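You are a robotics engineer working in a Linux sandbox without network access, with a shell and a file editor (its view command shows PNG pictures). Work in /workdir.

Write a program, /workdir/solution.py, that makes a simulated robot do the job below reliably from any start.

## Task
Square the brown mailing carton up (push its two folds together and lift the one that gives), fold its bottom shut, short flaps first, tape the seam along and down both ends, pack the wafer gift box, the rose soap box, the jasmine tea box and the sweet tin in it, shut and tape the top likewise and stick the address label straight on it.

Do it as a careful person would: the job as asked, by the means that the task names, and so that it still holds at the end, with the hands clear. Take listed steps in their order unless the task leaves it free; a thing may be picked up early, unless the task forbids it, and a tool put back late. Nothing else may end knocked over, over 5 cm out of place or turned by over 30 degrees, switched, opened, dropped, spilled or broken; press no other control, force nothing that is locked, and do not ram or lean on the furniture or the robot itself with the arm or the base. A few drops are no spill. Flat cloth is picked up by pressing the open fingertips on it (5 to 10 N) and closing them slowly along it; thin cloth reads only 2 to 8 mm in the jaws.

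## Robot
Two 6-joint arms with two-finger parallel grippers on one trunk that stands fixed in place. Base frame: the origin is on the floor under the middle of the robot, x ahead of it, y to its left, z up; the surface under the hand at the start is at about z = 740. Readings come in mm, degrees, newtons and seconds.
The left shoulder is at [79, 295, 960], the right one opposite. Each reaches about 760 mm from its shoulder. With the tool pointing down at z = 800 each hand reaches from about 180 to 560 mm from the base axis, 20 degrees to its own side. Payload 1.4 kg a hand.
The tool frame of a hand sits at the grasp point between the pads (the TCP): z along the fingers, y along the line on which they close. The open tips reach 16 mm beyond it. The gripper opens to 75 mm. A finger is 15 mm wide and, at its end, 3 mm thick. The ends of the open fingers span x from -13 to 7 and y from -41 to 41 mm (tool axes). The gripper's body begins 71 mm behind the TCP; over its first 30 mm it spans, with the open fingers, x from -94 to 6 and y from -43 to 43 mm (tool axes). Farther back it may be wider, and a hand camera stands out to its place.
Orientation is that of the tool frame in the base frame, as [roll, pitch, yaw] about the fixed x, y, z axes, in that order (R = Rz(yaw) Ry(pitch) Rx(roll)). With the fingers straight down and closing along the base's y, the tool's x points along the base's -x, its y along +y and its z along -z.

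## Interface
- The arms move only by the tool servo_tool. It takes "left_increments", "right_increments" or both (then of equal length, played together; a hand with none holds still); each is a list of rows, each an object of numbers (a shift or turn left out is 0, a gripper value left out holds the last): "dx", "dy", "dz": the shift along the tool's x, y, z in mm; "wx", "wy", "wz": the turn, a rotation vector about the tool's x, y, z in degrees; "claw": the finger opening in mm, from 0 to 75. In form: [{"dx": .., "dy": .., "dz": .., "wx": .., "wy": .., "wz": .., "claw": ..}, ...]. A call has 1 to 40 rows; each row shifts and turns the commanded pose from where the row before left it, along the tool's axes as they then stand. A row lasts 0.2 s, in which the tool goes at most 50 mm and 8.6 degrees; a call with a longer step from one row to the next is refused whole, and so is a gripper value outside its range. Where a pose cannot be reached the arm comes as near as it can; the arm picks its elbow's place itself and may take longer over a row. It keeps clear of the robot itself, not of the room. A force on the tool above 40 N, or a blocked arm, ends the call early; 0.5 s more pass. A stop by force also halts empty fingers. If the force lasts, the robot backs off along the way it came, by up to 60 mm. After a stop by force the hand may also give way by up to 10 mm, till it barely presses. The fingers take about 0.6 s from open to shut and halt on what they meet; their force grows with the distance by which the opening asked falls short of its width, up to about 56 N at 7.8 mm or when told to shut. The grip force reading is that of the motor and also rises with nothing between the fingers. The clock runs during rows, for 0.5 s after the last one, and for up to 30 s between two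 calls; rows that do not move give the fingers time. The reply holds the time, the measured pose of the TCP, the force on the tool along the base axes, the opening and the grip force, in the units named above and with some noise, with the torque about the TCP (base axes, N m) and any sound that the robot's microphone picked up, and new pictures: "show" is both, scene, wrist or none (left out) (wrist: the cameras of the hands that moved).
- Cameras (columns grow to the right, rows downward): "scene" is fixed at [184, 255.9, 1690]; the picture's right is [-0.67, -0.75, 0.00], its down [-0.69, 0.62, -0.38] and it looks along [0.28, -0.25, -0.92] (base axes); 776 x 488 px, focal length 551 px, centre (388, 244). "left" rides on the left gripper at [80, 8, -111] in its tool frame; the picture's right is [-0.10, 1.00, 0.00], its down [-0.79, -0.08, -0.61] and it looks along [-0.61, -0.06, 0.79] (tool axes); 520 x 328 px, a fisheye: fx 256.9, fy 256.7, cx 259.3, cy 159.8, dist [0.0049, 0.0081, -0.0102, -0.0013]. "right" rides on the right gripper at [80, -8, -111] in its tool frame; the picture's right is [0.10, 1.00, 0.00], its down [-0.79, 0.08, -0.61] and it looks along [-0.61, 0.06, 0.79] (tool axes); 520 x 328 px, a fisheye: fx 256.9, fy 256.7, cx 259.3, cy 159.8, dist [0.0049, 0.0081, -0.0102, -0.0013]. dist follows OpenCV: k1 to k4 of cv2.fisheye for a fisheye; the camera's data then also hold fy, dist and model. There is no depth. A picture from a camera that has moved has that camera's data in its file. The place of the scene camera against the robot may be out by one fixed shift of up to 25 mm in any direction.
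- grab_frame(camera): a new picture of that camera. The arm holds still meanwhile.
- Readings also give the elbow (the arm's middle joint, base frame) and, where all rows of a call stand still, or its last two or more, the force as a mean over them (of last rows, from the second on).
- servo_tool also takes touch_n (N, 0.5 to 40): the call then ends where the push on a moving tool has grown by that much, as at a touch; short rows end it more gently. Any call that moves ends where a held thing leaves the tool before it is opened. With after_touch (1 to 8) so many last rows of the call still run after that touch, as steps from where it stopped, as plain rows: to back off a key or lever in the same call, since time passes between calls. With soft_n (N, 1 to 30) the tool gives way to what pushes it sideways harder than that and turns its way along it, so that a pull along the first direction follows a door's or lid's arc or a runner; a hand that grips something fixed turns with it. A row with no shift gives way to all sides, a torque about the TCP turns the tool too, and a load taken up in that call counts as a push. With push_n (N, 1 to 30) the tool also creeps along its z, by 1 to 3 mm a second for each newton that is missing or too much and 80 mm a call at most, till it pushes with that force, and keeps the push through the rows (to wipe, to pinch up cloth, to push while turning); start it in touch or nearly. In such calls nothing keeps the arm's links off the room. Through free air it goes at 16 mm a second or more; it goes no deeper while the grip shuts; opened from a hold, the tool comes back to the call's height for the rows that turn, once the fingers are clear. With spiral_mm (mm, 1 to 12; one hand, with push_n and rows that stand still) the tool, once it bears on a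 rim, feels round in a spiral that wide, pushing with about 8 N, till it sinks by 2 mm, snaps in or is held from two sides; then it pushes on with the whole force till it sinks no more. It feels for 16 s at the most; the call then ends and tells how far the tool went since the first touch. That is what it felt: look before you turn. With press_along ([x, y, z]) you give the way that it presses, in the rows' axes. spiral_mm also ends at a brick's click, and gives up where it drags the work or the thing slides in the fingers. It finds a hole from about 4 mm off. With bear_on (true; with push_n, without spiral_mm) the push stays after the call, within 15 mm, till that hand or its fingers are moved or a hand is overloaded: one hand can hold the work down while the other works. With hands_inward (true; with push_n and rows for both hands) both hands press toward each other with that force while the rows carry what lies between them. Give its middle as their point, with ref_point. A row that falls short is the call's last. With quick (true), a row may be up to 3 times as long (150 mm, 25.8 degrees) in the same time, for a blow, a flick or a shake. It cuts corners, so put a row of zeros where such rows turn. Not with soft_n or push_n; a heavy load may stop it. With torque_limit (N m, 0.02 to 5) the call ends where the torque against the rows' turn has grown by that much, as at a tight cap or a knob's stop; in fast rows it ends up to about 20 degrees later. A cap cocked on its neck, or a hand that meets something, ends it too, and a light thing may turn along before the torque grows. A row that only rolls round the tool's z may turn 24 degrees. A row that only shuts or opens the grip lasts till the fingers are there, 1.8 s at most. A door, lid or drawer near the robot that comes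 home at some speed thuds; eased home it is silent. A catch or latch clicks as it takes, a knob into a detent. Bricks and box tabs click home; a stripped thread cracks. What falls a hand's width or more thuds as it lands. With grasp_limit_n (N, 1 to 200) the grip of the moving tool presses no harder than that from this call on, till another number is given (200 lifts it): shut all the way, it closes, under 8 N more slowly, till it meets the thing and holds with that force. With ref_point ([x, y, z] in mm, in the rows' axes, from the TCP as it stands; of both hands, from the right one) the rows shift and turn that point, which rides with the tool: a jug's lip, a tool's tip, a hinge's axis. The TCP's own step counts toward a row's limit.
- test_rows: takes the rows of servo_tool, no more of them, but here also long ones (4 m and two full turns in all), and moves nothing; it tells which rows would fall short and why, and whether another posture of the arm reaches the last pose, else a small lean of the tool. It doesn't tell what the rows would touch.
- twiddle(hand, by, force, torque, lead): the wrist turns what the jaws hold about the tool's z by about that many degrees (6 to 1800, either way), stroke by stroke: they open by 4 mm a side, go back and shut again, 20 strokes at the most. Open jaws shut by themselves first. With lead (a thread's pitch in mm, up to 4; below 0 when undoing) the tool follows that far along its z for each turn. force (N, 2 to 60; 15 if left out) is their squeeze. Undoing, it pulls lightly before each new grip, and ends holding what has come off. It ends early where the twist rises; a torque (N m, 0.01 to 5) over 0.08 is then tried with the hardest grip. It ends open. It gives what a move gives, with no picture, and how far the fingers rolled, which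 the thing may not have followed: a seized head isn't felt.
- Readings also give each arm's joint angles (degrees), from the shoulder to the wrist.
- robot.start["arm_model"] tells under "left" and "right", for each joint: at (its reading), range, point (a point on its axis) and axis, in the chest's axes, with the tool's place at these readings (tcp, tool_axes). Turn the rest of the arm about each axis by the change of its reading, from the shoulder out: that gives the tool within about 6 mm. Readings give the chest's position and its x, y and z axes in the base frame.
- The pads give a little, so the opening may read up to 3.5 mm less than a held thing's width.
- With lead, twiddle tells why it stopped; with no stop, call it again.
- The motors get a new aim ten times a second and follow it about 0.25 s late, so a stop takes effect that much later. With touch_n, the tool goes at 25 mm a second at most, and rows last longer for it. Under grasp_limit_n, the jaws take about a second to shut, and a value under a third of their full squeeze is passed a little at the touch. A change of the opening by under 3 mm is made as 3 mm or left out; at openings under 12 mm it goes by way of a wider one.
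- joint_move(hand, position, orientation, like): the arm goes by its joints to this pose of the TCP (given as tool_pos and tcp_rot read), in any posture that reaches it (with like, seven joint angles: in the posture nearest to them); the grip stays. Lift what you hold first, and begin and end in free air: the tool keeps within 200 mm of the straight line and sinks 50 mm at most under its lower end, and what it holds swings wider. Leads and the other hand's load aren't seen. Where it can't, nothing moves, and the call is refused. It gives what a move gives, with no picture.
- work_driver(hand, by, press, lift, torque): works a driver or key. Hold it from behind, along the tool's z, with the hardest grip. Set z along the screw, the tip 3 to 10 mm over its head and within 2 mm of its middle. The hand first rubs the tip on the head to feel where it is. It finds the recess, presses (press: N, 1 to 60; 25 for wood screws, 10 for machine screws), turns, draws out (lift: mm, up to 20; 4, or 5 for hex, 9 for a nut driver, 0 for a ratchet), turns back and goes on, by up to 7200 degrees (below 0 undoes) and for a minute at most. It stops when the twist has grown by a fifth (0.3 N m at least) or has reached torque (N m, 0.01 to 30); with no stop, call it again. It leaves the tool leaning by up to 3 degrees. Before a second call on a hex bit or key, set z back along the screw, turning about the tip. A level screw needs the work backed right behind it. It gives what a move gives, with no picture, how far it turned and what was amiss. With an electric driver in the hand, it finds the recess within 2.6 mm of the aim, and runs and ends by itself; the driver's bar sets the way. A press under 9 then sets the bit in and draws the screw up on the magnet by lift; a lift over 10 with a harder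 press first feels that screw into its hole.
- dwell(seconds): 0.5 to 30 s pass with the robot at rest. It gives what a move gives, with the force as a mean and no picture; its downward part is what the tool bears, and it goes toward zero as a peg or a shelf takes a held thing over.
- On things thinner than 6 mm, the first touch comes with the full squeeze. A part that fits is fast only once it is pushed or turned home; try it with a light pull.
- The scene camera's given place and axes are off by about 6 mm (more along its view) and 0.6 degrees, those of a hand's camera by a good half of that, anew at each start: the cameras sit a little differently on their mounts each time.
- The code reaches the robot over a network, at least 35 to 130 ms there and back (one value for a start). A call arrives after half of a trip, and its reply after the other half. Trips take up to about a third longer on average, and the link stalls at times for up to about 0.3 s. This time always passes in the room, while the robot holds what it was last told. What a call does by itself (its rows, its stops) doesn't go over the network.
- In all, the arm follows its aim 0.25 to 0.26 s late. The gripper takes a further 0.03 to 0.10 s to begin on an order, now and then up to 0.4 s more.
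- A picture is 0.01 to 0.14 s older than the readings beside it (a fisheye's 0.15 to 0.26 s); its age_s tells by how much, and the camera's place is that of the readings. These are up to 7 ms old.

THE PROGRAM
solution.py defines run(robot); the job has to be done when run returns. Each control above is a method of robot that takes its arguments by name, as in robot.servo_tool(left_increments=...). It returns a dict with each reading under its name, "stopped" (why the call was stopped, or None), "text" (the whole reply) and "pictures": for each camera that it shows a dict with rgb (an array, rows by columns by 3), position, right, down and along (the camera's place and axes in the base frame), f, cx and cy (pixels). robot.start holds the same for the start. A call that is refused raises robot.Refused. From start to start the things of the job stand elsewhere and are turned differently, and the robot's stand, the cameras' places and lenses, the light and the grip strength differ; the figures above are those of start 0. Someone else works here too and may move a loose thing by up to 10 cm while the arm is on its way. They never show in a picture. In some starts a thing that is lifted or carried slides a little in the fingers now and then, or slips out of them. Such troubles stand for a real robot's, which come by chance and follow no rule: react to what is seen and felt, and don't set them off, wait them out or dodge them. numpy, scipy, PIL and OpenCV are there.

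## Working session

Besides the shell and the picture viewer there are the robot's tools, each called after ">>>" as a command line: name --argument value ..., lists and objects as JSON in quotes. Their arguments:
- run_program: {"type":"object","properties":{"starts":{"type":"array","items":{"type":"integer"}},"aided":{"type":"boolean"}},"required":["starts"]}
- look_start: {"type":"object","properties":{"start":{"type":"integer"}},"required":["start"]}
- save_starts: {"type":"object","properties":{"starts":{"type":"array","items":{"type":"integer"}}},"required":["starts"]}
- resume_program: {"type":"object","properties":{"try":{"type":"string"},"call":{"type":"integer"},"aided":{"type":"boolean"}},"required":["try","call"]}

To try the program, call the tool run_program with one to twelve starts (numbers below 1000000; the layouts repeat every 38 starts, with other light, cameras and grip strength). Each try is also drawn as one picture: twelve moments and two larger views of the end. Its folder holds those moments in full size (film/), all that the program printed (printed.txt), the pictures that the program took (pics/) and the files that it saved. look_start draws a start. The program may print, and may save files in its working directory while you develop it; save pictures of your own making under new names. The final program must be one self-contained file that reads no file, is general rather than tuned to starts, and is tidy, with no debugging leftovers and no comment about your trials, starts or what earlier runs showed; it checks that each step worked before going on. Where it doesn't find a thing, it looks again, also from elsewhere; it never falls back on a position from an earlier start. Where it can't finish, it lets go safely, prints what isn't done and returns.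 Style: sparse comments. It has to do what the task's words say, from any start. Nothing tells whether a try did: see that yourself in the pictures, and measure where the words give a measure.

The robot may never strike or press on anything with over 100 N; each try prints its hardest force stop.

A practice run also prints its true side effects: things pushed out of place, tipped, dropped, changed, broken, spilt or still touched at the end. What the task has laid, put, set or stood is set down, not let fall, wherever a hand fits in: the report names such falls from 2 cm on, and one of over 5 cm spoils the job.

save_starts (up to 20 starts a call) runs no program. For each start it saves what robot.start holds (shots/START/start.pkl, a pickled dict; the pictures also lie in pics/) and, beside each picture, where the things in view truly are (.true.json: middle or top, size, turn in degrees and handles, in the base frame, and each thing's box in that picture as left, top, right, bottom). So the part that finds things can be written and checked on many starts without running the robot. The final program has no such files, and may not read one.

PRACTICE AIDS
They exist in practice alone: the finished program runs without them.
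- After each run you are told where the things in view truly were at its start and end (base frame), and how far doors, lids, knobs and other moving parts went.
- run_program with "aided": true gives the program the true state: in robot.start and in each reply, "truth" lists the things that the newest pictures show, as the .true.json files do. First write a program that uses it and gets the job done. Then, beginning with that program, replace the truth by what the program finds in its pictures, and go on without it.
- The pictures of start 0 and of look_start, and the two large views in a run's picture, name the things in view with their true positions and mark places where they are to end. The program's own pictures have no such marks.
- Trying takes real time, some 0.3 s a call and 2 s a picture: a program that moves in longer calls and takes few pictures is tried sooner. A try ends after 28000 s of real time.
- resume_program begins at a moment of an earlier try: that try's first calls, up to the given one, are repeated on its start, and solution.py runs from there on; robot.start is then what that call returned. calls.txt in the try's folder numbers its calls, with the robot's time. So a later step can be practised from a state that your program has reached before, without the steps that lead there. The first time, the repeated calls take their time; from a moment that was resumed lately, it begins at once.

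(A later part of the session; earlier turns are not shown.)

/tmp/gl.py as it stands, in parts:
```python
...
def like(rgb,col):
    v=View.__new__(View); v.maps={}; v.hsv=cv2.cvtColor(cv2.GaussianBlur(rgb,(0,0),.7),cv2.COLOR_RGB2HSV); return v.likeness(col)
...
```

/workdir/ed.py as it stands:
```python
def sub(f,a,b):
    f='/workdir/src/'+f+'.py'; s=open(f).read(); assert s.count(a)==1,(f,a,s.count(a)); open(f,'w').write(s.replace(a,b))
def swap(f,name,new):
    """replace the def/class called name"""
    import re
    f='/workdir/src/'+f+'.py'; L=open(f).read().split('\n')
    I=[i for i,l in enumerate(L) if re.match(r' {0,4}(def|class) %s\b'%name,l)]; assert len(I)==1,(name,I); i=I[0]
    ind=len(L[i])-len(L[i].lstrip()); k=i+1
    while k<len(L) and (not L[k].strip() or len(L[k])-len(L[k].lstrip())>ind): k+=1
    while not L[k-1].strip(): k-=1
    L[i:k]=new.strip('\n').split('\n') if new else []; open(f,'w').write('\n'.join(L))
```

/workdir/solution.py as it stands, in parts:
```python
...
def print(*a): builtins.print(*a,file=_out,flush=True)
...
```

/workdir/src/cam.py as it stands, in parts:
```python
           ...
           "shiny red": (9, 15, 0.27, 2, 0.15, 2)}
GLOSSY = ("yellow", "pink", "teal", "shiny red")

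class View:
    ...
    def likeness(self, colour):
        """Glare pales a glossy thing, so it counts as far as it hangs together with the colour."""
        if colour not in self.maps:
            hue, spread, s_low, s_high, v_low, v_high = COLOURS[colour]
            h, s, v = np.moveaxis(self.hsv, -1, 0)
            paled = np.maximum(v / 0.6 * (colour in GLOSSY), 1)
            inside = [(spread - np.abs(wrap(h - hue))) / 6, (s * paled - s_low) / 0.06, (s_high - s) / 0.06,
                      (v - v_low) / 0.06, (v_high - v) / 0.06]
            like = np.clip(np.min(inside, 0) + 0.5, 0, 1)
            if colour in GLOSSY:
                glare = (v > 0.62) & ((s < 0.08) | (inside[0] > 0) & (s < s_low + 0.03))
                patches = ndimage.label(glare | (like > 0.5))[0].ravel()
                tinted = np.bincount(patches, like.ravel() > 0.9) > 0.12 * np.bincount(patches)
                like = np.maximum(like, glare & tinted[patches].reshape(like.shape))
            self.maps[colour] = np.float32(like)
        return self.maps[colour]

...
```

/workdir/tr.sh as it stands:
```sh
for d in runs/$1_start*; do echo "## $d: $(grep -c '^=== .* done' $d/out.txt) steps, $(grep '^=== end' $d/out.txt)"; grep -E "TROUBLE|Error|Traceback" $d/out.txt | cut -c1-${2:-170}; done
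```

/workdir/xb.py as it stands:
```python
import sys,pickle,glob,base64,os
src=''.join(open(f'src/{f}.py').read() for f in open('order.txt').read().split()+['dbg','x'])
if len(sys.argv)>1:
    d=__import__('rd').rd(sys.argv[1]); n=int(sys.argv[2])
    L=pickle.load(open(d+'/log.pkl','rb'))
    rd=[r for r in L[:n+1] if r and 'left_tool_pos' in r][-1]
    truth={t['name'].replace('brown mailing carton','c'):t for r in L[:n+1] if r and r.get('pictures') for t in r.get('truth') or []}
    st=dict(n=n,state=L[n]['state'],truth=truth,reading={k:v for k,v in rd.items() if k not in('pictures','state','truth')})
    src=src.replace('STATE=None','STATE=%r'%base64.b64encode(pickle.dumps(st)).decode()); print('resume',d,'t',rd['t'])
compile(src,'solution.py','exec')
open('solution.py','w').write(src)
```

View /workdir/v/a.png

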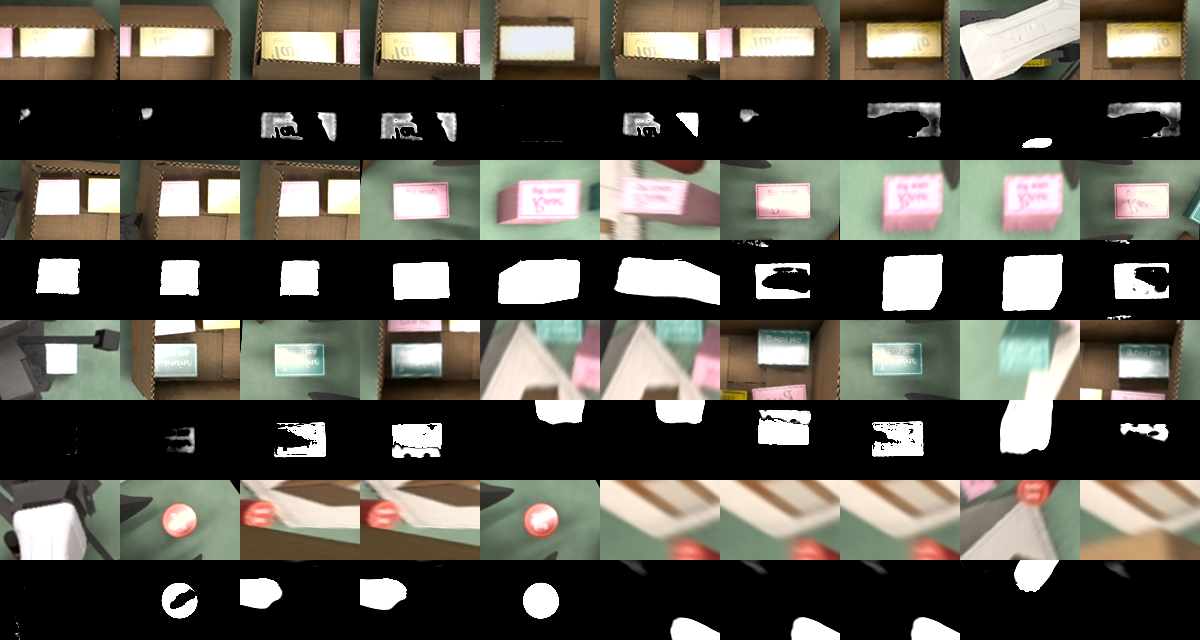

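```bash
cd /workdir && cat > /tmp/e.py <<'EOF'
from ed import *
sub('cam','GLOSSY = ("yellow", "pink", "teal", "shiny red")','GLOSSY = ("yellow", "pink", "teal")')
sub('cam','((s < 0.08) |','((s < 0.17 * v * v) |')
sub('cam','like.ravel() > 0.9)','like.ravel() > 0.7)')
sub('cam','like = np.maximum(like, glare & tinted[patches].reshape(like.shape))','like = np.maximum(like, glare * np.where(tinted[patches].reshape(v.shape), 1, 0.34 * (v > 0.8)))')
sub('cam','"""Glare pales a glossy thing, so it counts as far as it hangs together with the colour."""','"""Glare on a glossy thing counts for its colour where the two hang together, and elsewhere not against it."""')
EOF
python3 - < /tmp/e.py; python3 - < /tmp/gl.py; export OMP_NUM_THREADS=1; (python3 ts.py 62.0 62.6 62.9 62.18 62.27 62.29 | grep -A1 '^[0-9]' | grep -v '^--' | grep -v '^[0-9]' > /tmp/a1 &  python3 ts.py 61.1 61.35 58.5 58.32 47.3 47.20 47.11 | grep -A1 '^[0-9]' | grep -v '^--'| grep -v '^[0-9]' > /tmp/a2; wait); cat /tmp/a1 /tmp/a2
```

```text
wafer gift box 863 581 [0.29, 0.29, 0.87, 0.87, 0.32, 0.78, 0.3, 0.78, 0.92, 0.81]
rose soap box 837 578 [0.96, 0.87, 0.87, 1.1, 1.81, 2.9, 1.06, 1.72, 1.72, 1.08]
jasmine tea box 773 513 [0.18, 0.38, 1.03, 1.03, 2.72, 2.71, 0.99, 1.04, 2.57, 0.48]
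sweet tin 699 446 [0.01, 0.58, 1.03, 1.17, 0.7, 0.92, 0.91, 0.91, 0.97, 0.05]
    wafer [-0.5  4.3] 0.4; rose  [0.9 4. ] -0.0; jasmi [0.8 3.7] -0.3; sweet [0.8 3.9] -0.0; flat  [0.7 3.3] 0.0; gun [2.2 6.2] 0.2; feede [-0.7  2.6] 0.0; ['leaflet']
    wafer [ 2.2 -3.7] -0.5; rose  [ 0.5 -4.8] -0.5; jasmi [ 1.1 -4.7] -0.4; sweet [ 1.1 -4.4] -0.0; flat  [ 0.7 -3.5] -0.5; gun [-1.3 -1.7] -0.2; feede [ 1.3 -3.8] 0.1; ['leaflet']
    wafer [1.4 2.8] -0.1; rose  [0.7 2.9] 0.7; jasmi [1.2 2.5] -0.1; sweet [0.8 2.9] 0.0; flat  [-0.2  2.8] -0.0; gun [0.4 5.9] -0.4; feede [1.1 3.8] 0.4; ['leaflet']
    wafer [ 2.1 -1.9] -0.7; rose  [-0. -3.] 0.2; jasmi [ 1.9 -2.9] -0.3; sweet [-0.2 -3. ] 0.0; flat  [ 0.1 -2.6] -0.7; gun [-0.9  0.3] -0.5; feede [ 1.7 -1.9] -0.7; ['leaflet']
    wafer [4.3 2.6] -0.3; rose  [2.4 2. ] -0.5; jasmi [2.5 2. ] -0.9; sweet [1.8 1.8] -0.0; flat  [2.  3.1] -0.5; gun [-0.2  6.4] -0.6; feede [4.1 4.6] -0.5; ['leaflet']
    wafer [ 2.4 -2.3] 0.3; rose  [ 1.6 -2.8] 0.5; jasmi [ 2.7 -2.9] -0.6; sweet [ 1.9 -3.7] -0.0; flat  [ 1.4 -3.3] -0.4; gun [2.5 0.4] -0.8; feede [ 2.3 -3.3] -0.5; ['leaflet']
    wafer [4.4 0.2] -0.5; rose  [2.  0.8] -0.0; jasmi [2.9 0.6] -0.5; sweet [2.3 1.4] 0.0; flat  [2.7 0.8] -0.6; gun [0.8 5.3] -1.4; feede [4.9 2.5] -0.7; ['leaflet']
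    wafer [ 1.6 -3.9] -0.1; rose  [ 0.7 -3.4] 0.5; jasmi [ 0.9 -3.6] 0.3; sweet [ 0.4 -3.2] 0.0; flat  [ 1.4 -3.6] -0.5; gun [ 0.  -0.4] -1.0; feede [ 2.1 -3.7] -0.4; ['leaflet']
    wafer [ 2.9 -3.6] 0.4; rose  [ 1.6 -5.1] 0.0; jasmi [ 3.3 -5.1] -0.7; sweet [ 2.9 -4.5] -0.0; flat  [ 2.1 -3.4] -0.0; gun [-0.2 -1.6] -0.7; feede [ 3.7 -3.5] 0.0; ['leaflet']
    wafer [ 4.1 -0.2] 0.2; rose  [ 4.5 -0.4] -0.5; jasmi [ 4.3 -1. ] 0.0; sweet [ 4.2 -1.3] -0.0; flat  [ 4.1 -1. ] 0.3; gun [4.  2.3] -0.5; feede [ 3.5 -0.9] 0.4; ['leaflet']
    wafer [3.7 0.2] -0.7; rose  [ 2.4 -1.8] -0.9; jasmi [ 2.6 -0.1] -0.3; sweet [ 2.2 -0.4] 0.0; flat  [-0.   0.2] -1.1; gun MISSING; feede [4.3 1.2] -0.3; leafl [ 2.2 -2.1] -0.1; []
    wafer [ 2.3 -2.1] -0.5; rose  [ 2.9 -2. ] -1.6; jasmi [ 1.7 -2.1] -0.3; sweet [ 2.3 -2.7] -0.0; flat  [ 0.5 -2.5] -0.4; gun [2.  2.2] -1.6; feede [ 2.8 -1.1] -0.0; leafl [ 3.3 -3.6] -0.4; []
    wafer [3.6 1.1] 0.4; rose  [3.4 1.8] -0.4; jasmi [4.2 0.8] 0.3; sweet [3.5 1.7] 0.0; flat  [3.2 0.9] -0.4; gun [2.5 4.6] -0.8; feede [3.6 0.8] 0.1; ['leaflet']
```

```bash
cd /workdir && cat > cb.py <<'EOF'
import re
src=''.join(open(f'src/{f}.py').read() for f in open('order.txt').read().split())
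src=''.join(l for l in src.splitlines(True) if not re.match(r"\s*(print\('|pic\(|fit\.last)",l))
compile(src,'solution.py','exec')
open('solution.py','w').write(src); print(len(src.splitlines()),'lines')
EOF
export OMP_NUM_THREADS=1; python3 cb.py && python3 xb.py && FAST=1 python3 dry.py s 9
```

```text
2041 lines
9 spot [410. -50.] steps 16 |
```

>>> run_program --starts '[9,27,4,8,10,11,13,2]' --aided true

```text
start 9: the program ran to its end; ended at 1149 s after 637 calls; force stops 0; side effects: none; picture: runs/063_start9/film.png
truly, at the start (base frame, mm): wafer gift box middle [592.0, 66.0, 757.0], turned 60.0 degrees; brown mailing carton inside top [350.0, -167.0, 818.0], turned -104.0 degrees; rose soap box middle [573.0, -224.0, 755.0], turned 109.0 degrees; jasmine tea box middle [608.0, -101.0, 759.0], turned -169.0 degrees; sweet tin middle [551.0, -351.0, 757.0], turned 140.0 degrees; address label middle [421.0, 175.0, 815.0], turned -76.0 degrees; brown mailing carton back wall middle [357.0, -323.0, 751.0], turned to 178.0 degrees (shut 90.0, open 0.0); brown mailing carton back bottom flap middle [271.0, -302.0, 751.0], turned to 0.0 degrees (shut 90.0, open 0.0); brown mailing carton front bottom flap middle [307.0, -156.0, 742.0], turned to 0.0 degrees (shut 90.0, open 0.0); brown mailing carton back top flap middle [443.0, -344.0, 751.0], turned to 0.0 degrees (shut 90.0, open 0.0); brown mailing carton left wall middle [400.0, -148.0, 748.0], turned to 2.0 degrees (shut 90.0, open 0.0); brown mailing carton left bottom flap middle [318.0, -128.0, 748.0], turned to 0.0 degrees (shut 90.0, open 0.0); brown mailing carton front top flap middle [479.0, -199.0, 742.0], turned to 0.0 degrees (shut 90.0, open 0.0); brown mailing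 carton left top flap middle [483.0, -169.0, 748.0], turned to 0.0 degrees (shut 90.0, open 0.0); label feeder middle [447.0, 182.0, 777.0], turned -76.0 degrees; red tape gun middle [367.0, -520.0, 769.0], turned -2.0 degrees
truly, at the end (base frame, mm): brown mailing carton middle [338.0, -76.0, 792.0], turned 104.0 degrees; address label middle [388.0, -63.0, 845.0], turned -166.0 degrees; red tape gun middle [371.0, -530.0, 769.0], turned 0.0 degrees; label feeder middle [447.0, 182.0, 777.0], turned -76.0 degrees; brown mailing carton left wall middle [438.0, -159.0, 792.0], turned to 88.4 degrees (shut 90.0, open 0.0); brown mailing carton left top flap middle [428.0, -123.0, 839.0], turned to 90.0 degrees (shut 90.0, open 0.0); brown mailing carton front top flap middle [375.0, -67.0, 843.0], turned to 90.3 degrees (shut 90.0, open 0.0); brown mailing carton right wall middle [386.0, 48.0, 792.0], turned to 88.4 degrees (shut 90.0, open 0.0); brown mailing carton back top flap middle [449.0, -44.0, 843.0], turned to 90.2 degrees (shut 90.0, open 0.0); brown mailing carton right top flap middle [396.0, 11.0, 839.0], turned to 90.0 degrees (shut 90.0, open 0.0)
truly, parts that move: brown mailing carton back wall turns from 90 (shut) to 0 (open) degrees: 178 at the start, 45 to 178 on the way, 91.6 at the end; brown mailing carton back bottom flap turns from 90 (shut) to 0 (open) degrees: 0 at the start, -18.5 to 90.3 on the way, 90 at the end; brown mailing carton front bottom flap turns from 90 (shut) to 0 (open) degrees: 0 at the start, -6.5 to 90.3 on the way, 90 at the end; brown mailing carton back top flap turns from 90 (shut) to 0 (open) degrees: 0 at the start, -18.9 to 90.3 on the way, 90.2 at the end; brown mailing carton left wall turns from 90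 (shut) to 0 (open) degrees: 2 at the start, 2 to 135 on the way, 88.4 at the end; brown mailing carton left bottom flap turns from 90 (shut) to 0 (open) degrees: 0 at the start, 0 to 144.9 on the way, 89.8 at the end; brown mailing carton front top flap turns from 90 (shut) to 0 (open) degrees: 0 at the start, -1.6 to 90.3 on the way, 90.3 at the end; brown mailing carton left top flap turns from 90 (shut) to 0 (open) degrees: 0 at the start, -0.7 to 134.4 on the way, 90 at the end

start 27: the program ran to its end; ended at 1079 s after 580 calls; force stops 0; side effects: none; picture: runs/063_start27/film.png
truly, at the start (base frame, mm): brown mailing carton middle [393.0, -112.0, 742.0], turned -87.0 degrees; wafer gift box middle [608.0, 229.0, 757.0], turned 62.0 degrees; brown mailing carton inside top [349.0, -114.0, 818.0], turned -87.0 degrees; rose soap box middle [608.0, -177.0, 755.0], turned 175.0 degrees; jasmine tea box middle [591.0, -55.0, 759.0], turned -50.0 degrees; sweet tin middle [630.0, -274.0, 757.0], turned 178.0 degrees; address label middle [343.0, 267.0, 815.0], turned -98.0 degrees; brown mailing carton back bottom flap middle [312.0, -266.0, 751.0], turned to 0.0 degrees (shut 90.0, open 0.0); brown mailing carton back wall middle [401.0, -262.0, 751.0], turned to 178.0 degrees (shut 90.0, open 0.0); brown mailing carton front bottom flap middle [305.0, -117.0, 742.0], turned to 0.0 degrees (shut 90.0, open 0.0); brown mailing carton left bottom flap middle [307.0, -86.0, 748.0], turned to 0.0 degrees (shut 90.0, open 0.0); label feeder middle [368.0, 263.0, 777.0], turned -98.0 degrees; brown mailing carton back top flap middle [489.0, -258.0, 751.0], turned to 0.0 degrees (shut 90.0, open 0.0); brown mailing carton left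 wall middle [392.0, -82.0, 748.0], turned to 2.0 degrees (shut 90.0, open 0.0); brown mailing carton front top flap middle [482.0, -108.0, 742.0], turned to 0.0 degrees (shut 90.0, open 0.0); brown mailing carton left top flap middle [477.0, -78.0, 748.0], turned to 0.0 degrees (shut 90.0, open 0.0)
truly, at the end (base frame, mm): brown mailing carton middle [482.0, -26.0, 792.0], turned -70.0 degrees; address label middle [343.0, 267.0, 815.0], turned -98.0 degrees; brown mailing carton left top flap middle [387.0, 11.0, 839.0], turned to 90.0 degrees (shut 90.0, open 0.0); brown mailing carton left wall middle [373.0, 46.0, 792.0], turned to 89.3 degrees (shut 90.0, open 0.0); brown mailing carton front top flap middle [447.0, -40.0, 843.0], turned to 90.3 degrees (shut 90.0, open 0.0); brown mailing carton back top flap middle [375.0, -68.0, 843.0], turned to 90.3 degrees (shut 90.0, open 0.0); brown mailing carton back wall middle [339.0, -81.0, 792.0], turned to 90.7 degrees (shut 90.0, open 0.0); brown mailing carton right top flap middle [434.0, -118.0, 839.0], turned to 90.0 degrees (shut 90.0, open 0.0); brown mailing carton right wall middle [448.0, -154.0, 792.0], turned to 89.3 degrees (shut 90.0, open 0.0); label feeder middle [368.0, 263.0, 777.0], turned -98.0 degrees; red tape gun middle [438.0, -456.0, 769.0], turned 29.0 degrees; carton leaflet middle [794.0, -100.0, 873.0], turned -91.0 degrees
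truly, parts that move: brown mailing carton back bottom flap turns from 90 (shut) to 0 (open) degrees: 0 at the start, -19 to 90.3 on the way, 90 at the end; brown mailing carton back wall turns from 90 (shut) to 0 (open) degrees: 178 at the start, 45 to 178 on the way, 90.7 at the end; brown mailing carton front bottom flap turns from 90 (shut) to 0 (open) degrees: 0 at the start, -0.4 to 90.3 on the way, 90 at the end; brown mailing carton left bottom flap turns from 90 (shut) to 0 (open) degrees: 0 at the start, -0.1 to 144.5 on the way, 89.7 at the end; brown mailing carton back top flap turns from 90 (shut) to 0 (open) degrees: 0 at the start, -18.6 to 90.3 on the way, 90.3 at the end; brown mailing carton left wall turns from 90 (shut) to 0 (open) degrees: 2 at the start, 2 to 135 on the way, 89.3 at the end; brown mailing carton front top flap turns from 90 (shut) to 0 (open) degrees: 0 at the start, -3.6 to 90.3 on the way, 90.3 at the end; brown mailing carton left top flap turns from 90 (shut) to 0 (open) degrees: 0 at the start, -0.6 to 134.3 on the way, 90 at the end

start 4: the program ran to its end; ended at 594 s after 209 calls; force stops 0; side effects: parcel is still touched; picture: runs/063_start4/film.png
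truly, at the start (base frame, mm): wafer gift box middle [492.0, 330.0, 757.0], turned -74.0 degrees; brown mailing carton inside top [406.0, 90.0, 818.0], turned -99.0 degrees; rose soap box middle [676.0, 389.0, 755.0], turned -162.0 degrees; jasmine tea box middle [601.0, 262.0, 759.0], turned -59.0 degrees; sweet tin middle [631.0, -37.0, 757.0], turned 40.0 degrees; address label middle [336.0, 319.0, 815.0], turned -71.0 degrees; brown mailing carton back bottom flap middle [339.0, -51.0, 751.0], turned to 0.0 degrees (shut 90.0, open 0.0); brown mailing carton right bottom flap middle [338.0, -82.0, 744.0], turned to -0.0 degrees (shut 90.0, open 0.0); brown mailing carton back wall middle [427.0, -65.0, 751.0], turned to 178.0 degrees (shut 90.0, open 0.0); brown mailing carton front bottom flap middle [362.0, 97.0, 742.0], turned to 0.0 degrees (shut 90.0, open 0.0); brown mailing carton left bottom flap middle [371.0, 126.0, 748.0], turned to 0.0 degrees (shut 90.0, open 0.0); brown mailing carton left wall middle [455.0, 113.0, 748.0], turned to 2.0 degrees (shut 90.0, open 0.0); brown mailing carton back top flap middle [514.0, -79.0, 751.0], turned to 0.0 degrees (shut 90.0, open 0.0); label feeder middle [361.0, 327.0, 777.0], turned -71.0 degrees; brown mailing carton front top flap middle [538.0, 69.0, 742.0], turned to 0.0 degrees (shut 90.0, open 0.0); brown mailing carton left top flap middle [538.0, 99.0, 748.0], turned to 0.0 degrees (shut 90.0, open 0.0)
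truly, at the end (base frame, mm): brown mailing carton middle [177.0, -125.0, 820.0], turned -89.0 degrees; wafer gift box middle [492.0, 330.0, 757.0], turned -74.0 degrees; brown mailing carton inside top [230.0, -128.0, 892.0], turned -89.0 degrees; rose soap box middle [676.0, 389.0, 755.0], turned -162.0 degrees; jasmine tea box middle [601.0, 262.0, 759.0], turned -59.0 degrees; sweet tin middle [631.0, -37.0, 757.0], turned 40.0 degrees; address label middle [336.0, 319.0, 815.0], turned -71.0 degrees; brown mailing carton right wall middle [251.0, -234.0, 845.0], turned to 88.2 degrees (shut 90.0, open 0.0); brown mailing carton right bottom flap middle [232.0, -199.0, 891.0], turned to 88.4 degrees (shut 90.0, open 0.0); label feeder middle [361.0, 327.0, 777.0], turned -71.0 degrees; brown mailing carton back bottom flap middle [262.0, -134.0, 937.0], turned to 51.3 degrees (shut 90.0, open 0.0); brown mailing carton right top flap middle [284.0, -228.0, 767.0], turned to -0.0 degrees (shut 90.0, open 0.0); brown mailing carton back wall middle [318.0, -129.0, 881.0], turned to 91.8 degrees (shut 90.0, open 0.0); brown mailing carton front bottom flap middle [152.0, -131.0, 905.0], turned to 16.1 degrees (shut 90.0, open 0.0); brown mailing carton back top flap middle [354.0, -124.0, 800.0], turned to -1.0 degrees (shut 90.0, open 0.0); brown mailing carton left bottom flap middle [226.0, -62.0, 900.0], turned to 85.8 degrees (shut 90.0, open 0.0)
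truly, parts that move: brown mailing carton back bottom flap turns from 90 (shut) to 0 (open) degrees: 0 at the start, -17.7 to 90.3 on the way, 51.3 at the end; brown mailing carton right bottom flap turns from 90 (shut) to 0 (open) degrees: -0 at the start, -0.1 to 147 on the way, 88.4 at the end; brown mailing carton back wall turns from 90 (shut) to 0 (open) degrees: 178 at the start, 45 to 178 on the way, 91.8 at the end; brown mailing carton front bottom flap turns from 90 (shut) to 0 (open) degrees: 0 at the start, -0.1 to 33.9 on the way, 16.1 at the end; brown mailing carton left bottom flap turns from 90 (shut) to 0 (open) degrees: 0 at the start, 0 to 144.4 on the way, 85.8 at the end; brown mailing carton left wall turns from 90 (shut) to 0 (open) degrees: 2 at the start, 2 to 135 on the way, 88.2 at the end; brown mailing carton back top flap turns from 90 (shut) to 0 (open) degrees: 0 at the start, -5.4 to 1.8 on the way, -1 at the end; brown mailing carton front top flap turns from 90 (shut) to 0 (open) degrees: 0 at the start, 0 to 3 on the way, 0.5 at the end

start 8: the program ran to its end; ended at 665 s after 377 calls; force stops 0; side effects: none; picture: runs/063_start8/film.png
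truly, at the start (base frame, mm): wafer gift box middle [562.0, 222.0, 757.0], turned 35.0 degrees; brown mailing carton inside top [303.0, 75.0, 818.0], turned -102.0 degrees; rose soap box middle [528.0, -236.0, 755.0], turned -178.0 degrees; jasmine tea box middle [536.0, -5.0, 759.0], turned -138.0 degrees; sweet tin middle [594.0, -145.0, 757.0], turned 17.0 degrees; address label middle [372.0, 271.0, 815.0], turned -82.0 degrees; label feeder middle [398.0, 275.0, 777.0], turned -82.0 degrees; red tape gun middle [347.0, -395.0, 769.0], turned -12.0 degrees; brown mailing carton left wall middle [353.0, 95.0, 748.0], turned to 2.0 degrees (shut 90.0, open 0.0); brown mailing carton left bottom flap middle [270.0, 113.0, 748.0], turned to 0.0 degrees (shut 90.0, open 0.0); brown mailing carton left top flap middle [436.0, 77.0, 748.0], turned to 0.0 degrees (shut 90.0, open 0.0); brown mailing carton front bottom flap middle [259.0, 84.0, 742.0], turned to 0.0 degrees (shut 90.0, open 0.0); brown mailing carton front top flap middle [433.0, 47.0, 742.0], turned to 0.0 degrees (shut 90.0, open 0.0); brown mailing carton back wall middle [315.0, -81.0, 751.0], turned to 178.0 degrees (shut 90.0, open 0.0); brown mailing carton back bottom flap middle [228.0, -62.0, 751.0], turned to 0.0 degrees (shut 90.0, open 0.0); brown mailing carton back top flap middle [401.0, -100.0, 751.0], turned to 0.0 degrees (shut 90.0, open 0.0)
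truly, at the end (base frame, mm): brown mailing carton middle [357.0, -113.0, 866.0], turned -37.0 degrees; wafer gift box middle [562.0, 222.0, 757.0], turned 35.0 degrees; brown mailing carton inside top [403.0, -51.0, 911.0], turned -37.0 degrees; rose soap box middle [528.0, -236.0, 755.0], turned -178.0 degrees; jasmine tea box middle [546.0, -350.0, 759.0], turned -120.0 degrees; sweet tin middle [594.0, -145.0, 757.0], turned 17.0 degrees; address label middle [372.0, 271.0, 815.0], turned -82.0 degrees; brown mailing carton front bottom flap middle [357.0, -112.0, 955.0], turned to 0.6 degrees (shut 90.0, open 0.0); brown mailing carton back wall middle [454.0, 7.0, 866.0], turned to 92.6 degrees (shut 90.0, open 0.0); brown mailing carton back bottom flap middle [442.0, -9.0, 950.0], turned to 31.6 degrees (shut 90.0, open 0.0); brown mailing carton left bottom flap middle [349.0, -13.0, 916.0], turned to 85.4 degrees (shut 90.0, open 0.0); brown mailing carton right bottom flap middle [461.0, -93.0, 914.0], turned to 88.3 degrees (shut 90.0, open 0.0); brown mailing carton front top flap middle [356.0, -113.0, 778.0], turned to -1.4 degrees (shut 90.0, open 0.0); brown mailing carton back top flap middle [454.0, 6.0, 778.0], turned to 1.1 degrees (shut 90.0, open 0.0); brown mailing carton left wall middle [320.0, 11.0, 866.0], turned to 87.4 degrees (shut 90.0, open 0.0); brown mailing carton right wall middle [491.0, -117.0, 866.0], turned to 87.4 degrees (shut 90.0, open 0.0)
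truly, parts that move: brown mailing carton left wall turns from 90 (shut) to 0 (open) degrees: 2 at the start, 2 to 135 on the way, 87.4 at the end; brown mailing carton left bottom flap turns from 90 (shut) to 0 (open) degrees: 0 at the start, 0 to 144.6 on the way, 85.4 at the end; brown mailing carton left top flap turns from 90 (shut) to 0 (open) degrees: 0 at the start, 0 to 6.6 on the way, 1.3 at the end; brown mailing carton front bottom flap turns from 90 (shut) to 0 (open) degrees: 0 at the start, 0 to 5.4 on the way, 0.6 at the end; brown mailing carton front top flap turns from 90 (shut) to 0 (open) degrees: 0 at the start, -15.4 to 2.7 on the way, -1.4 at the end; brown mailing carton back wall turns from 90 (shut) to 0 (open) degrees: 178 at the start, 45 to 178 on the way, 92.6 at the end; brown mailing carton back bottom flap turns from 90 (shut) to 0 (open) degrees: 0 at the start, -17.7 to 70.1 on the way, 31.6 at the end; brown mailing carton back top flap turns from 90 (shut) to 0 (open) degrees: 0 at the start, -0.5 to 1.5 on the way, 1.1 at the end

start 10: the program ran to its end; ended at 1261 s after 677 calls; force stops 0; side effects: none; picture: runs/063_start10/film.png
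truly, at the start (base frame, mm): brown mailing carton middle [425.0, -13.0, 742.0], turned -93.0 degrees; wafer gift box middle [601.0, 211.0, 757.0], turned -128.0 degrees; brown mailing carton inside top [381.0, -10.0, 818.0], turned -93.0 degrees; rose soap box middle [645.0, -67.0, 755.0], turned 85.0 degrees; jasmine tea box middle [635.0, 29.0, 759.0], turned -165.0 degrees; sweet tin middle [622.0, -186.0, 757.0], turned 152.0 degrees; address label middle [373.0, 279.0, 815.0], turned -128.0 degrees; label feeder middle [394.0, 263.0, 777.0], turned -128.0 degrees; brown mailing carton back bottom flap middle [328.0, -157.0, 751.0], turned to 0.0 degrees (shut 90.0, open 0.0); brown mailing carton front bottom flap middle [336.0, -8.0, 742.0], turned to 0.0 degrees (shut 90.0, open 0.0); brown mailing carton back wall middle [416.0, -162.0, 751.0], turned to 178.0 degrees (shut 90.0, open 0.0); brown mailing carton left bottom flap middle [342.0, 22.0, 748.0], turned to 0.0 degrees (shut 90.0, open 0.0); brown mailing carton left wall middle [427.0, 17.0, 748.0], turned to 2.0 degrees (shut 90.0, open 0.0); brown mailing carton back top flap middle [505.0, -168.0, 751.0], turned to 0.0 degrees (shut 90.0, open 0.0); brown mailing carton front top flap middle [514.0, -18.0, 742.0], turned to 0.0 degrees (shut 90.0, open 0.0); brown mailing carton left top flap middle [512.0, 12.0, 748.0], turned to 0.0 degrees (shut 90.0, open 0.0)
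truly, at the end (base frame, mm): brown mailing carton middle [334.0, -68.0, 792.0], turned 104.0 degrees; address label middle [386.0, -50.0, 845.0], turned -166.0 degrees; label feeder middle [394.0, 263.0, 777.0], turned -128.0 degrees; red tape gun middle [479.0, -388.0, 769.0], turned 0.0 degrees; brown mailing carton left wall middle [434.0, -151.0, 792.0], turned to 88.1 degrees (shut 90.0, open 0.0); brown mailing carton left top flap middle [424.0, -114.0, 839.0], turned to 90.0 degrees (shut 90.0, open 0.0); brown mailing carton front top flap middle [371.0, -59.0, 843.0], turned to 90.3 degrees (shut 90.0, open 0.0); brown mailing carton right wall middle [383.0, 57.0, 792.0], turned to 88.1 degrees (shut 90.0, open 0.0); brown mailing carton back top flap middle [445.0, -35.0, 843.0], turned to 90.2 degrees (shut 90.0, open 0.0); brown mailing carton right top flap middle [393.0, 20.0, 839.0], turned to 90.0 degrees (shut 90.0, open 0.0)
truly, parts that move: brown mailing carton back bottom flap turns from 90 (shut) to 0 (open) degrees: 0 at the start, -18.7 to 90.3 on the way, 90 at the end; brown mailing carton front bottom flap turns from 90 (shut) to 0 (open) degrees: 0 at the start, -1 to 90.3 on the way, 90 at the end; brown mailing carton back wall turns from 90 (shut) to 0 (open) degrees: 178 at the start, 45 to 178 on the way, 91.9 at the end; brown mailing carton left bottom flap turns from 90 (shut) to 0 (open) degrees: 0 at the start, 0 to 145 on the way, 89.7 at the end; brown mailing carton left wall turns from 90 (shut) to 0 (open) degrees: 2 at the start, 2 to 135 on the way, 88.1 at the end; brown mailing carton back top flap turns from 90 (shut) to 0 (open) degrees: 0 at the start, -18.7 to 90.3 on the way, 90.2 at the end; brown mailing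 carton front top flap turns from 90 (shut) to 0 (open) degrees: 0 at the start, 0 to 90.3 on the way, 90.3 at the end; brown mailing carton left top flap turns from 90 (shut) to 0 (open) degrees: 0 at the start, -0.9 to 134.3 on the way, 90 at the end

start 11: the program ran to its end; ended at 1123 s after 621 calls; force stops 0; side effects: none; picture: runs/063_start11/film.png
truly, at the start (base frame, mm): brown mailing carton middle [389.0, 81.0, 742.0], turned -64.0 degrees; wafer gift box middle [513.0, 354.0, 757.0], turned 68.0 degrees; brown mailing carton inside top [349.0, 62.0, 818.0], turned -64.0 degrees; rose soap box middle [645.0, 24.0, 755.0], turned -120.0 degrees; jasmine tea box middle [642.0, 232.0, 759.0], turned 45.0 degrees; sweet tin middle [660.0, -108.0, 757.0], turned 121.0 degrees; address label middle [347.0, 282.0, 815.0], turned -82.0 degrees; label feeder middle [373.0, 286.0, 777.0], turned -82.0 degrees; red tape gun middle [472.0, -353.0, 769.0], turned 17.0 degrees; brown mailing carton left wall middle [376.0, 108.0, 748.0], turned to 2.0 degrees (shut 90.0, open 0.0); brown mailing carton left bottom flap middle [300.0, 71.0, 748.0], turned to 0.0 degrees (shut 90.0, open 0.0); brown mailing carton left top flap middle [453.0, 145.0, 748.0], turned to 0.0 degrees (shut 90.0, open 0.0); brown mailing carton front bottom flap middle [309.0, 43.0, 742.0], turned to 0.0 degrees (shut 90.0, open 0.0); brown mailing carton front top flap middle [470.0, 119.0, 742.0], turned to 0.0 degrees (shut 90.0, open 0.0); brown mailing carton right bottom flap middle [391.0, -118.0, 744.0], turned to -0.0 degrees (shut 90.0, open 0.0); brown mailing carton back bottom flap middle [374.0, -93.0, 751.0], turned to 0.0 degrees (shut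 90.0, open 0.0)
truly, at the end (base frame, mm): brown mailing carton middle [336.0, -72.0, 792.0], turned 104.0 degrees; address label middle [389.0, -55.0, 845.0], turned -167.0 degrees; label feeder middle [373.0, 286.0, 777.0], turned -82.0 degrees; red tape gun middle [472.0, -357.0, 769.0], turned 17.0 degrees; brown mailing carton left wall middle [436.0, -156.0, 792.0], turned to 88.4 degrees (shut 90.0, open 0.0); brown mailing carton left top flap middle [426.0, -119.0, 839.0], turned to 90.0 degrees (shut 90.0, open 0.0); brown mailing carton front top flap middle [373.0, -63.0, 843.0], turned to 90.3 degrees (shut 90.0, open 0.0); brown mailing carton right wall middle [385.0, 52.0, 792.0], turned to 88.4 degrees (shut 90.0, open 0.0); brown mailing carton back top flap middle [447.0, -41.0, 843.0], turned to 90.2 degrees (shut 90.0, open 0.0); brown mailing carton right top flap middle [395.0, 15.0, 839.0], turned to 90.0 degrees (shut 90.0, open 0.0)
truly, parts that move: brown mailing carton left wall turns from 90 (shut) to 0 (open) degrees: 2 at the start, 2 to 135 on the way, 88.4 at the end; brown mailing carton left bottom flap turns from 90 (shut) to 0 (open) degrees: 0 at the start, 0 to 145 on the way, 89.7 at the end; brown mailing carton left top flap turns from 90 (shut) to 0 (open) degrees: 0 at the start, -0.8 to 134.4 on the way, 90 at the end; brown mailing carton front bottom flap turns from 90 (shut) to 0 (open) degrees: 0 at the start, 0 to 90.3 on the way, 90 at the end; brown mailing carton front top flap turns from 90 (shut) to 0 (open) degrees: 0 at the start, -0.9 to 90.3 on the way, 90.3 at the end; brown mailing carton right bottom flap turns from 90 (shut) to 0 (open) degrees: -0 at the start, -0 to 146.2 on the way, 89.7 at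 the end; brown mailing carton back bottom flap turns from 90 (shut) to 0 (open) degrees: 0 at the start, -19.4 to 90.3 on the way, 90 at the end; brown mailing carton back wall turns from 90 (shut) to 0 (open) degrees: 178 at the start, 45 to 178 on the way, 91.6 at the end

start 13: the program ran to its end; ended at 1156 s after 622 calls; force stops 0; side effects: none; picture: runs/063_start13/film.png
truly, at the start (base frame, mm): wafer gift box middle [586.0, 162.0, 757.0], turned -172.0 degrees; brown mailing carton inside top [325.0, -46.0, 818.0], turned -109.0 degrees; rose soap box middle [567.0, -90.0, 755.0], turned 81.0 degrees; jasmine tea box middle [594.0, 47.0, 759.0], turned 83.0 degrees; sweet tin middle [542.0, -308.0, 757.0], turned 81.0 degrees; address label middle [302.0, 248.0, 815.0], turned -79.0 degrees; label feeder middle [328.0, 253.0, 777.0], turned -79.0 degrees; brown mailing carton left bottom flap middle [296.0, -5.0, 748.0], turned to 0.0 degrees (shut 90.0, open 0.0); brown mailing carton left wall middle [377.0, -32.0, 748.0], turned to 2.0 degrees (shut 90.0, open 0.0); brown mailing carton front bottom flap middle [283.0, -32.0, 742.0], turned to 0.0 degrees (shut 90.0, open 0.0); brown mailing carton back wall middle [319.0, -203.0, 751.0], turned to 178.0 degrees (shut 90.0, open 0.0); brown mailing carton back bottom flap middle [235.0, -174.0, 751.0], turned to 0.0 degrees (shut 90.0, open 0.0); brown mailing carton left top flap middle [457.0, -59.0, 748.0], turned to 0.0 degrees (shut 90.0, open 0.0); brown mailing carton back top flap middle [403.0, -231.0, 751.0], turned to 0.0 degrees (shut 90.0, open 0.0); brown mailing carton front top flap middle [451.0, -89.0, 742.0], turned to 0.0 degrees (shut 90.0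, open 0.0); red tape gun middle [385.0, -443.0, 769.0], turned 11.0 degrees
truly, at the end (base frame, mm): brown mailing carton middle [331.0, -58.0, 792.0], turned 102.0 degrees; address label middle [386.0, -40.0, 845.0], turned -169.0 degrees; red tape gun middle [373.0, -454.0, 769.0], turned 15.0 degrees; label feeder middle [328.0, 253.0, 777.0], turned -79.0 degrees; brown mailing carton left wall middle [429.0, -145.0, 792.0], turned to 88.6 degrees (shut 90.0, open 0.0); brown mailing carton left top flap middle [420.0, -108.0, 839.0], turned to 90.0 degrees (shut 90.0, open 0.0); brown mailing carton front top flap middle [369.0, -50.0, 843.0], turned to 90.3 degrees (shut 90.0, open 0.0); brown mailing carton right wall middle [383.0, 64.0, 792.0], turned to 88.6 degrees (shut 90.0, open 0.0); brown mailing carton right top flap middle [392.0, 27.0, 839.0], turned to 90.0 degrees (shut 90.0, open 0.0); yellow t-shirt middle [598.0, 632.0, 762.0], its own corners (two of the hem, then the upper outer ends) [[547.0, 611.0, 743.0], [603.0, 638.0, 742.0], [628.0, 569.0, 741.0], [560.0, 749.0, 741.0]], the middle of its top edge [645.0, 665.0, 742.0], 22% lying open; brown mailing carton back top flap middle [443.0, -30.0, 843.0], turned to 90.2 degrees (shut 90.0, open 0.0)
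truly, parts that move: brown mailing carton left bottom flap turns from 90 (shut) to 0 (open) degrees: 0 at the start, -0.1 to 145 on the way, 89.7 at the end; brown mailing carton left wall turns from 90 (shut) to 0 (open) degrees: 2 at the start, 2 to 135 on the way, 88.6 at the end; brown mailing carton front bottom flap turns from 90 (shut) to 0 (open) degrees: 0 at the start, -0.5 to 90.3 on the way, 90 at the end; brown mailing carton back wall turns from 90 (shut) to 0 (open) degrees: 178 at the start, 45 to 178 on the way, 91.4 at the end; brown mailing carton back bottom flap turns from 90 (shut) to 0 (open) degrees: 0 at the start, -18.1 to 90.3 on the way, 90 at the end; brown mailing carton left top flap turns from 90 (shut) to 0 (open) degrees: 0 at the start, -0.6 to 134.3 on the way, 90 at the end; brown mailing carton back top flap turns from 90 (shut) to 0 (open) degrees: 0 at the start, -16.7 to 90.3 on the way, 90.2 at the end; brown mailing carton front top flap turns from 90 (shut) to 0 (open) degrees: 0 at the start, -1.7 to 90.3 on the way, 90.3 at the end

start 2: the program ran to its end; ended at 856 s after 432 calls; force stops 0; side effects: none; picture: runs/063_start2/film.png
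truly, at the start (base frame, mm): brown mailing carton middle [361.0, 17.0, 742.0], turned -87.0 degrees; wafer gift box middle [474.0, 210.0, 757.0], turned -13.0 degrees; brown mailing carton inside top [317.0, 15.0, 818.0], turned -87.0 degrees; rose soap box middle [538.0, -20.0, 755.0], turned -85.0 degrees; jasmine tea box middle [597.0, 94.0, 759.0], turned 45.0 degrees; sweet tin middle [561.0, -122.0, 757.0], turned -114.0 degrees; address label middle [279.0, 268.0, 815.0], turned -87.0 degrees; label feeder middle [305.0, 269.0, 777.0], turned -87.0 degrees; brown mailing carton back wall middle [368.0, -133.0, 751.0], turned to 178.0 degrees (shut 90.0, open 0.0); brown mailing carton back bottom flap middle [280.0, -137.0, 751.0], turned to 0.0 degrees (shut 90.0, open 0.0); brown mailing carton front bottom flap middle [272.0, 12.0, 742.0], turned to 0.0 degrees (shut 90.0, open 0.0); brown mailing carton left wall middle [360.0, 47.0, 748.0], turned to 2.0 degrees (shut 90.0, open 0.0); brown mailing carton left bottom flap middle [275.0, 43.0, 748.0], turned to 0.0 degrees (shut 90.0, open 0.0); brown mailing carton back top flap middle [457.0, -129.0, 751.0], turned to 0.0 degrees (shut 90.0, open 0.0); brown mailing carton left top flap middle [444.0, 51.0, 748.0], turned to 0.0 degrees (shut 90.0, open 0.0); brown mailing carton front top flap middle [450.0, 21.0, 742.0], turned to 0.0 degrees (shut 90.0, open 0.0)
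truly, at the end (base frame, mm): brown mailing carton middle [478.0, -27.0, 866.0], turned 102.0 degrees; wafer gift box middle [479.0, 244.0, 757.0], turned -15.0 degrees; brown mailing carton inside top [403.0, -44.0, 911.0], turned 102.0 degrees; rose soap box middle [276.0, -307.0, 755.0], turned -89.0 degrees; jasmine tea box middle [597.0, 94.0, 759.0], turned 45.0 degrees; sweet tin middle [566.0, -121.0, 757.0], turned -115.0 degrees; address label middle [279.0, 268.0, 815.0], turned -87.0 degrees; red tape gun middle [345.0, -398.0, 769.0], turned 47.0 degrees; label feeder middle [305.0, 269.0, 777.0], turned -87.0 degrees; brown mailing carton left wall middle [426.0, -148.0, 866.0], turned to 90.1 degrees (shut 90.0, open 0.0); brown mailing carton left top flap middle [426.0, -148.0, 782.0], turned to 1.1 degrees (shut 90.0, open 0.0); brown mailing carton left bottom flap middle [418.0, -111.0, 913.0], turned to 90.0 degrees (shut 90.0, open 0.0); brown mailing carton back wall middle [328.0, -61.0, 866.0], turned to 89.9 degrees (shut 90.0, open 0.0); brown mailing carton back top flap middle [329.0, -61.0, 778.0], turned to 0.9 degrees (shut 90.0, open 0.0); brown mailing carton right wall middle [380.0, 60.0, 866.0], turned to 90.1 degrees (shut 90.0, open 0.0); brown mailing carton back bottom flap middle [366.0, -53.0, 917.0], turned to 90.3 degrees (shut 90.0, open 0.0)
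truly, parts that move: brown mailing carton back wall turns from 90 (shut) to 0 (open) degrees: 178 at the start, 45 to 178 on the way, 89.9 at the end; brown mailing carton back bottom flap turns from 90 (shut) to 0 (open) degrees: 0 at the start, -20 to 90.4 on the way, 90.3 at the end; brown mailing carton front bottom flap turns from 90 (shut) to 0 (open) degrees: 0 at the start, -0.4 to 90.4 on the way, 90.3 at the end; brown mailing carton left wall turns from 90 (shut) to 0 (open) degrees: 2 at the start, 2 to 135 on the way, 90.1 at the end; brown mailing carton left bottom flap turns from 90 (shut) to 0 (open) degrees: 0 at the start, 0 to 144.9 on the way, 90 at the end; brown mailing carton back top flap turns from 90 (shut) to 0 (open) degrees: 0 at the start, 0 to 2.6 on the way, 0.9 at the end; brown mailing carton left top flap turns from 90 (shut) to 0 (open) degrees: 0 at the start, 0 to 4.6 on the way, 1.1 at the end; brown mailing carton front top flap turns from 90 (shut) to 0 (open) degrees: 0 at the start, -9 to 8.6 on the way, 0.4 at the end
```

```bash
cd /workdir; sh tr.sh 063 140; for d in runs/063_*; do echo $d $(grep 'near flap' $d/out.txt | awk '{printf "%s/%s ",$3,$4}'); done
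```

```text
## runs/063_start10: 16 steps, === end at call 677
=== TROUBLE in seal: the tape did not take [tack] at call 486
## runs/063_start11: 16 steps, === end at call 621
## runs/063_start13: 16 steps, === end at call 622
=== TROUBLE in seal: the long flaps jam [fold_long] at call 432
## runs/063_start2: 4 steps, === end at call 432
=== TROUBLE in seal: the gun slipped out of the fingers [tack/take_gun/pick] at call 146
=== TROUBLE in seal: the tape did not take [tack] at call 197
TROUBLE: too many rounds
## runs/063_start27: 12 steps, === end at call 580
=== TROUBLE in seal: the long flaps jam [fold_long] at call 105
=== TROUBLE in seal: stopped in row 3 (right hand): the held thing left the tool; the commanded pose is now the measured one [fold_long] at 
=== TROUBLE in seal: the flap is not in the fingers [fold_long] at call 568
=== TROUBLE in seal: the flap is not in the fingers [fold_long] at call 580
## runs/063_start4: 4 steps, === end at call 209 (no readings)
=== TROUBLE in seal: the tape did not take [tack] at call 144
=== TROUBLE in seal: the carton is not to be seen [flaps/carton/look] at call 171 (no readings)
=== TROUBLE in seal: the carton is not to be seen [flaps/carton/look] at call 190 (no readings)
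=== TROUBLE in seal: the carton is not to be seen [flaps/carton/look] at call 209 (no readings)
## runs/063_start8: 4 steps, === end at call 377
=== TROUBLE in seal: the long flaps jam [fold_long] at call 119
=== TROUBLE in seal: the carton will not turn [turn] at call 205
=== TROUBLE in seal: the carton will not turn [turn] at call 291
=== TROUBLE in seal: the carton will not turn [turn] at call 377
## runs/063_start9: 16 steps, === end at call 637
runs/063_start10 35/10 66/10 90/10 32/10 63/10 77/10 77/10
runs/063_start11 35/10 46/10 77/10 35/10 68/10 90/10
runs/063_start13 36/10 47/10 68/10 89/10 10/10 12/10 16/12 21/14 34/16 32/16 37/10 52/10 77/10
runs/063_start2 8/10 9/10 11/12 13/14 47/16 86/16 83/10 83/10
runs/063_start27 34/10 44/10 45/10 46/12 47/14 49/16 67/10 85/10 78/10 36/10 63/10 89/10
runs/063_start4 35/10 77/10
runs/063_start8 3/10 6/12 7/14 8/16
runs/063_start9 27/10 45/10 73/10 34/10 68/10 88/10
```

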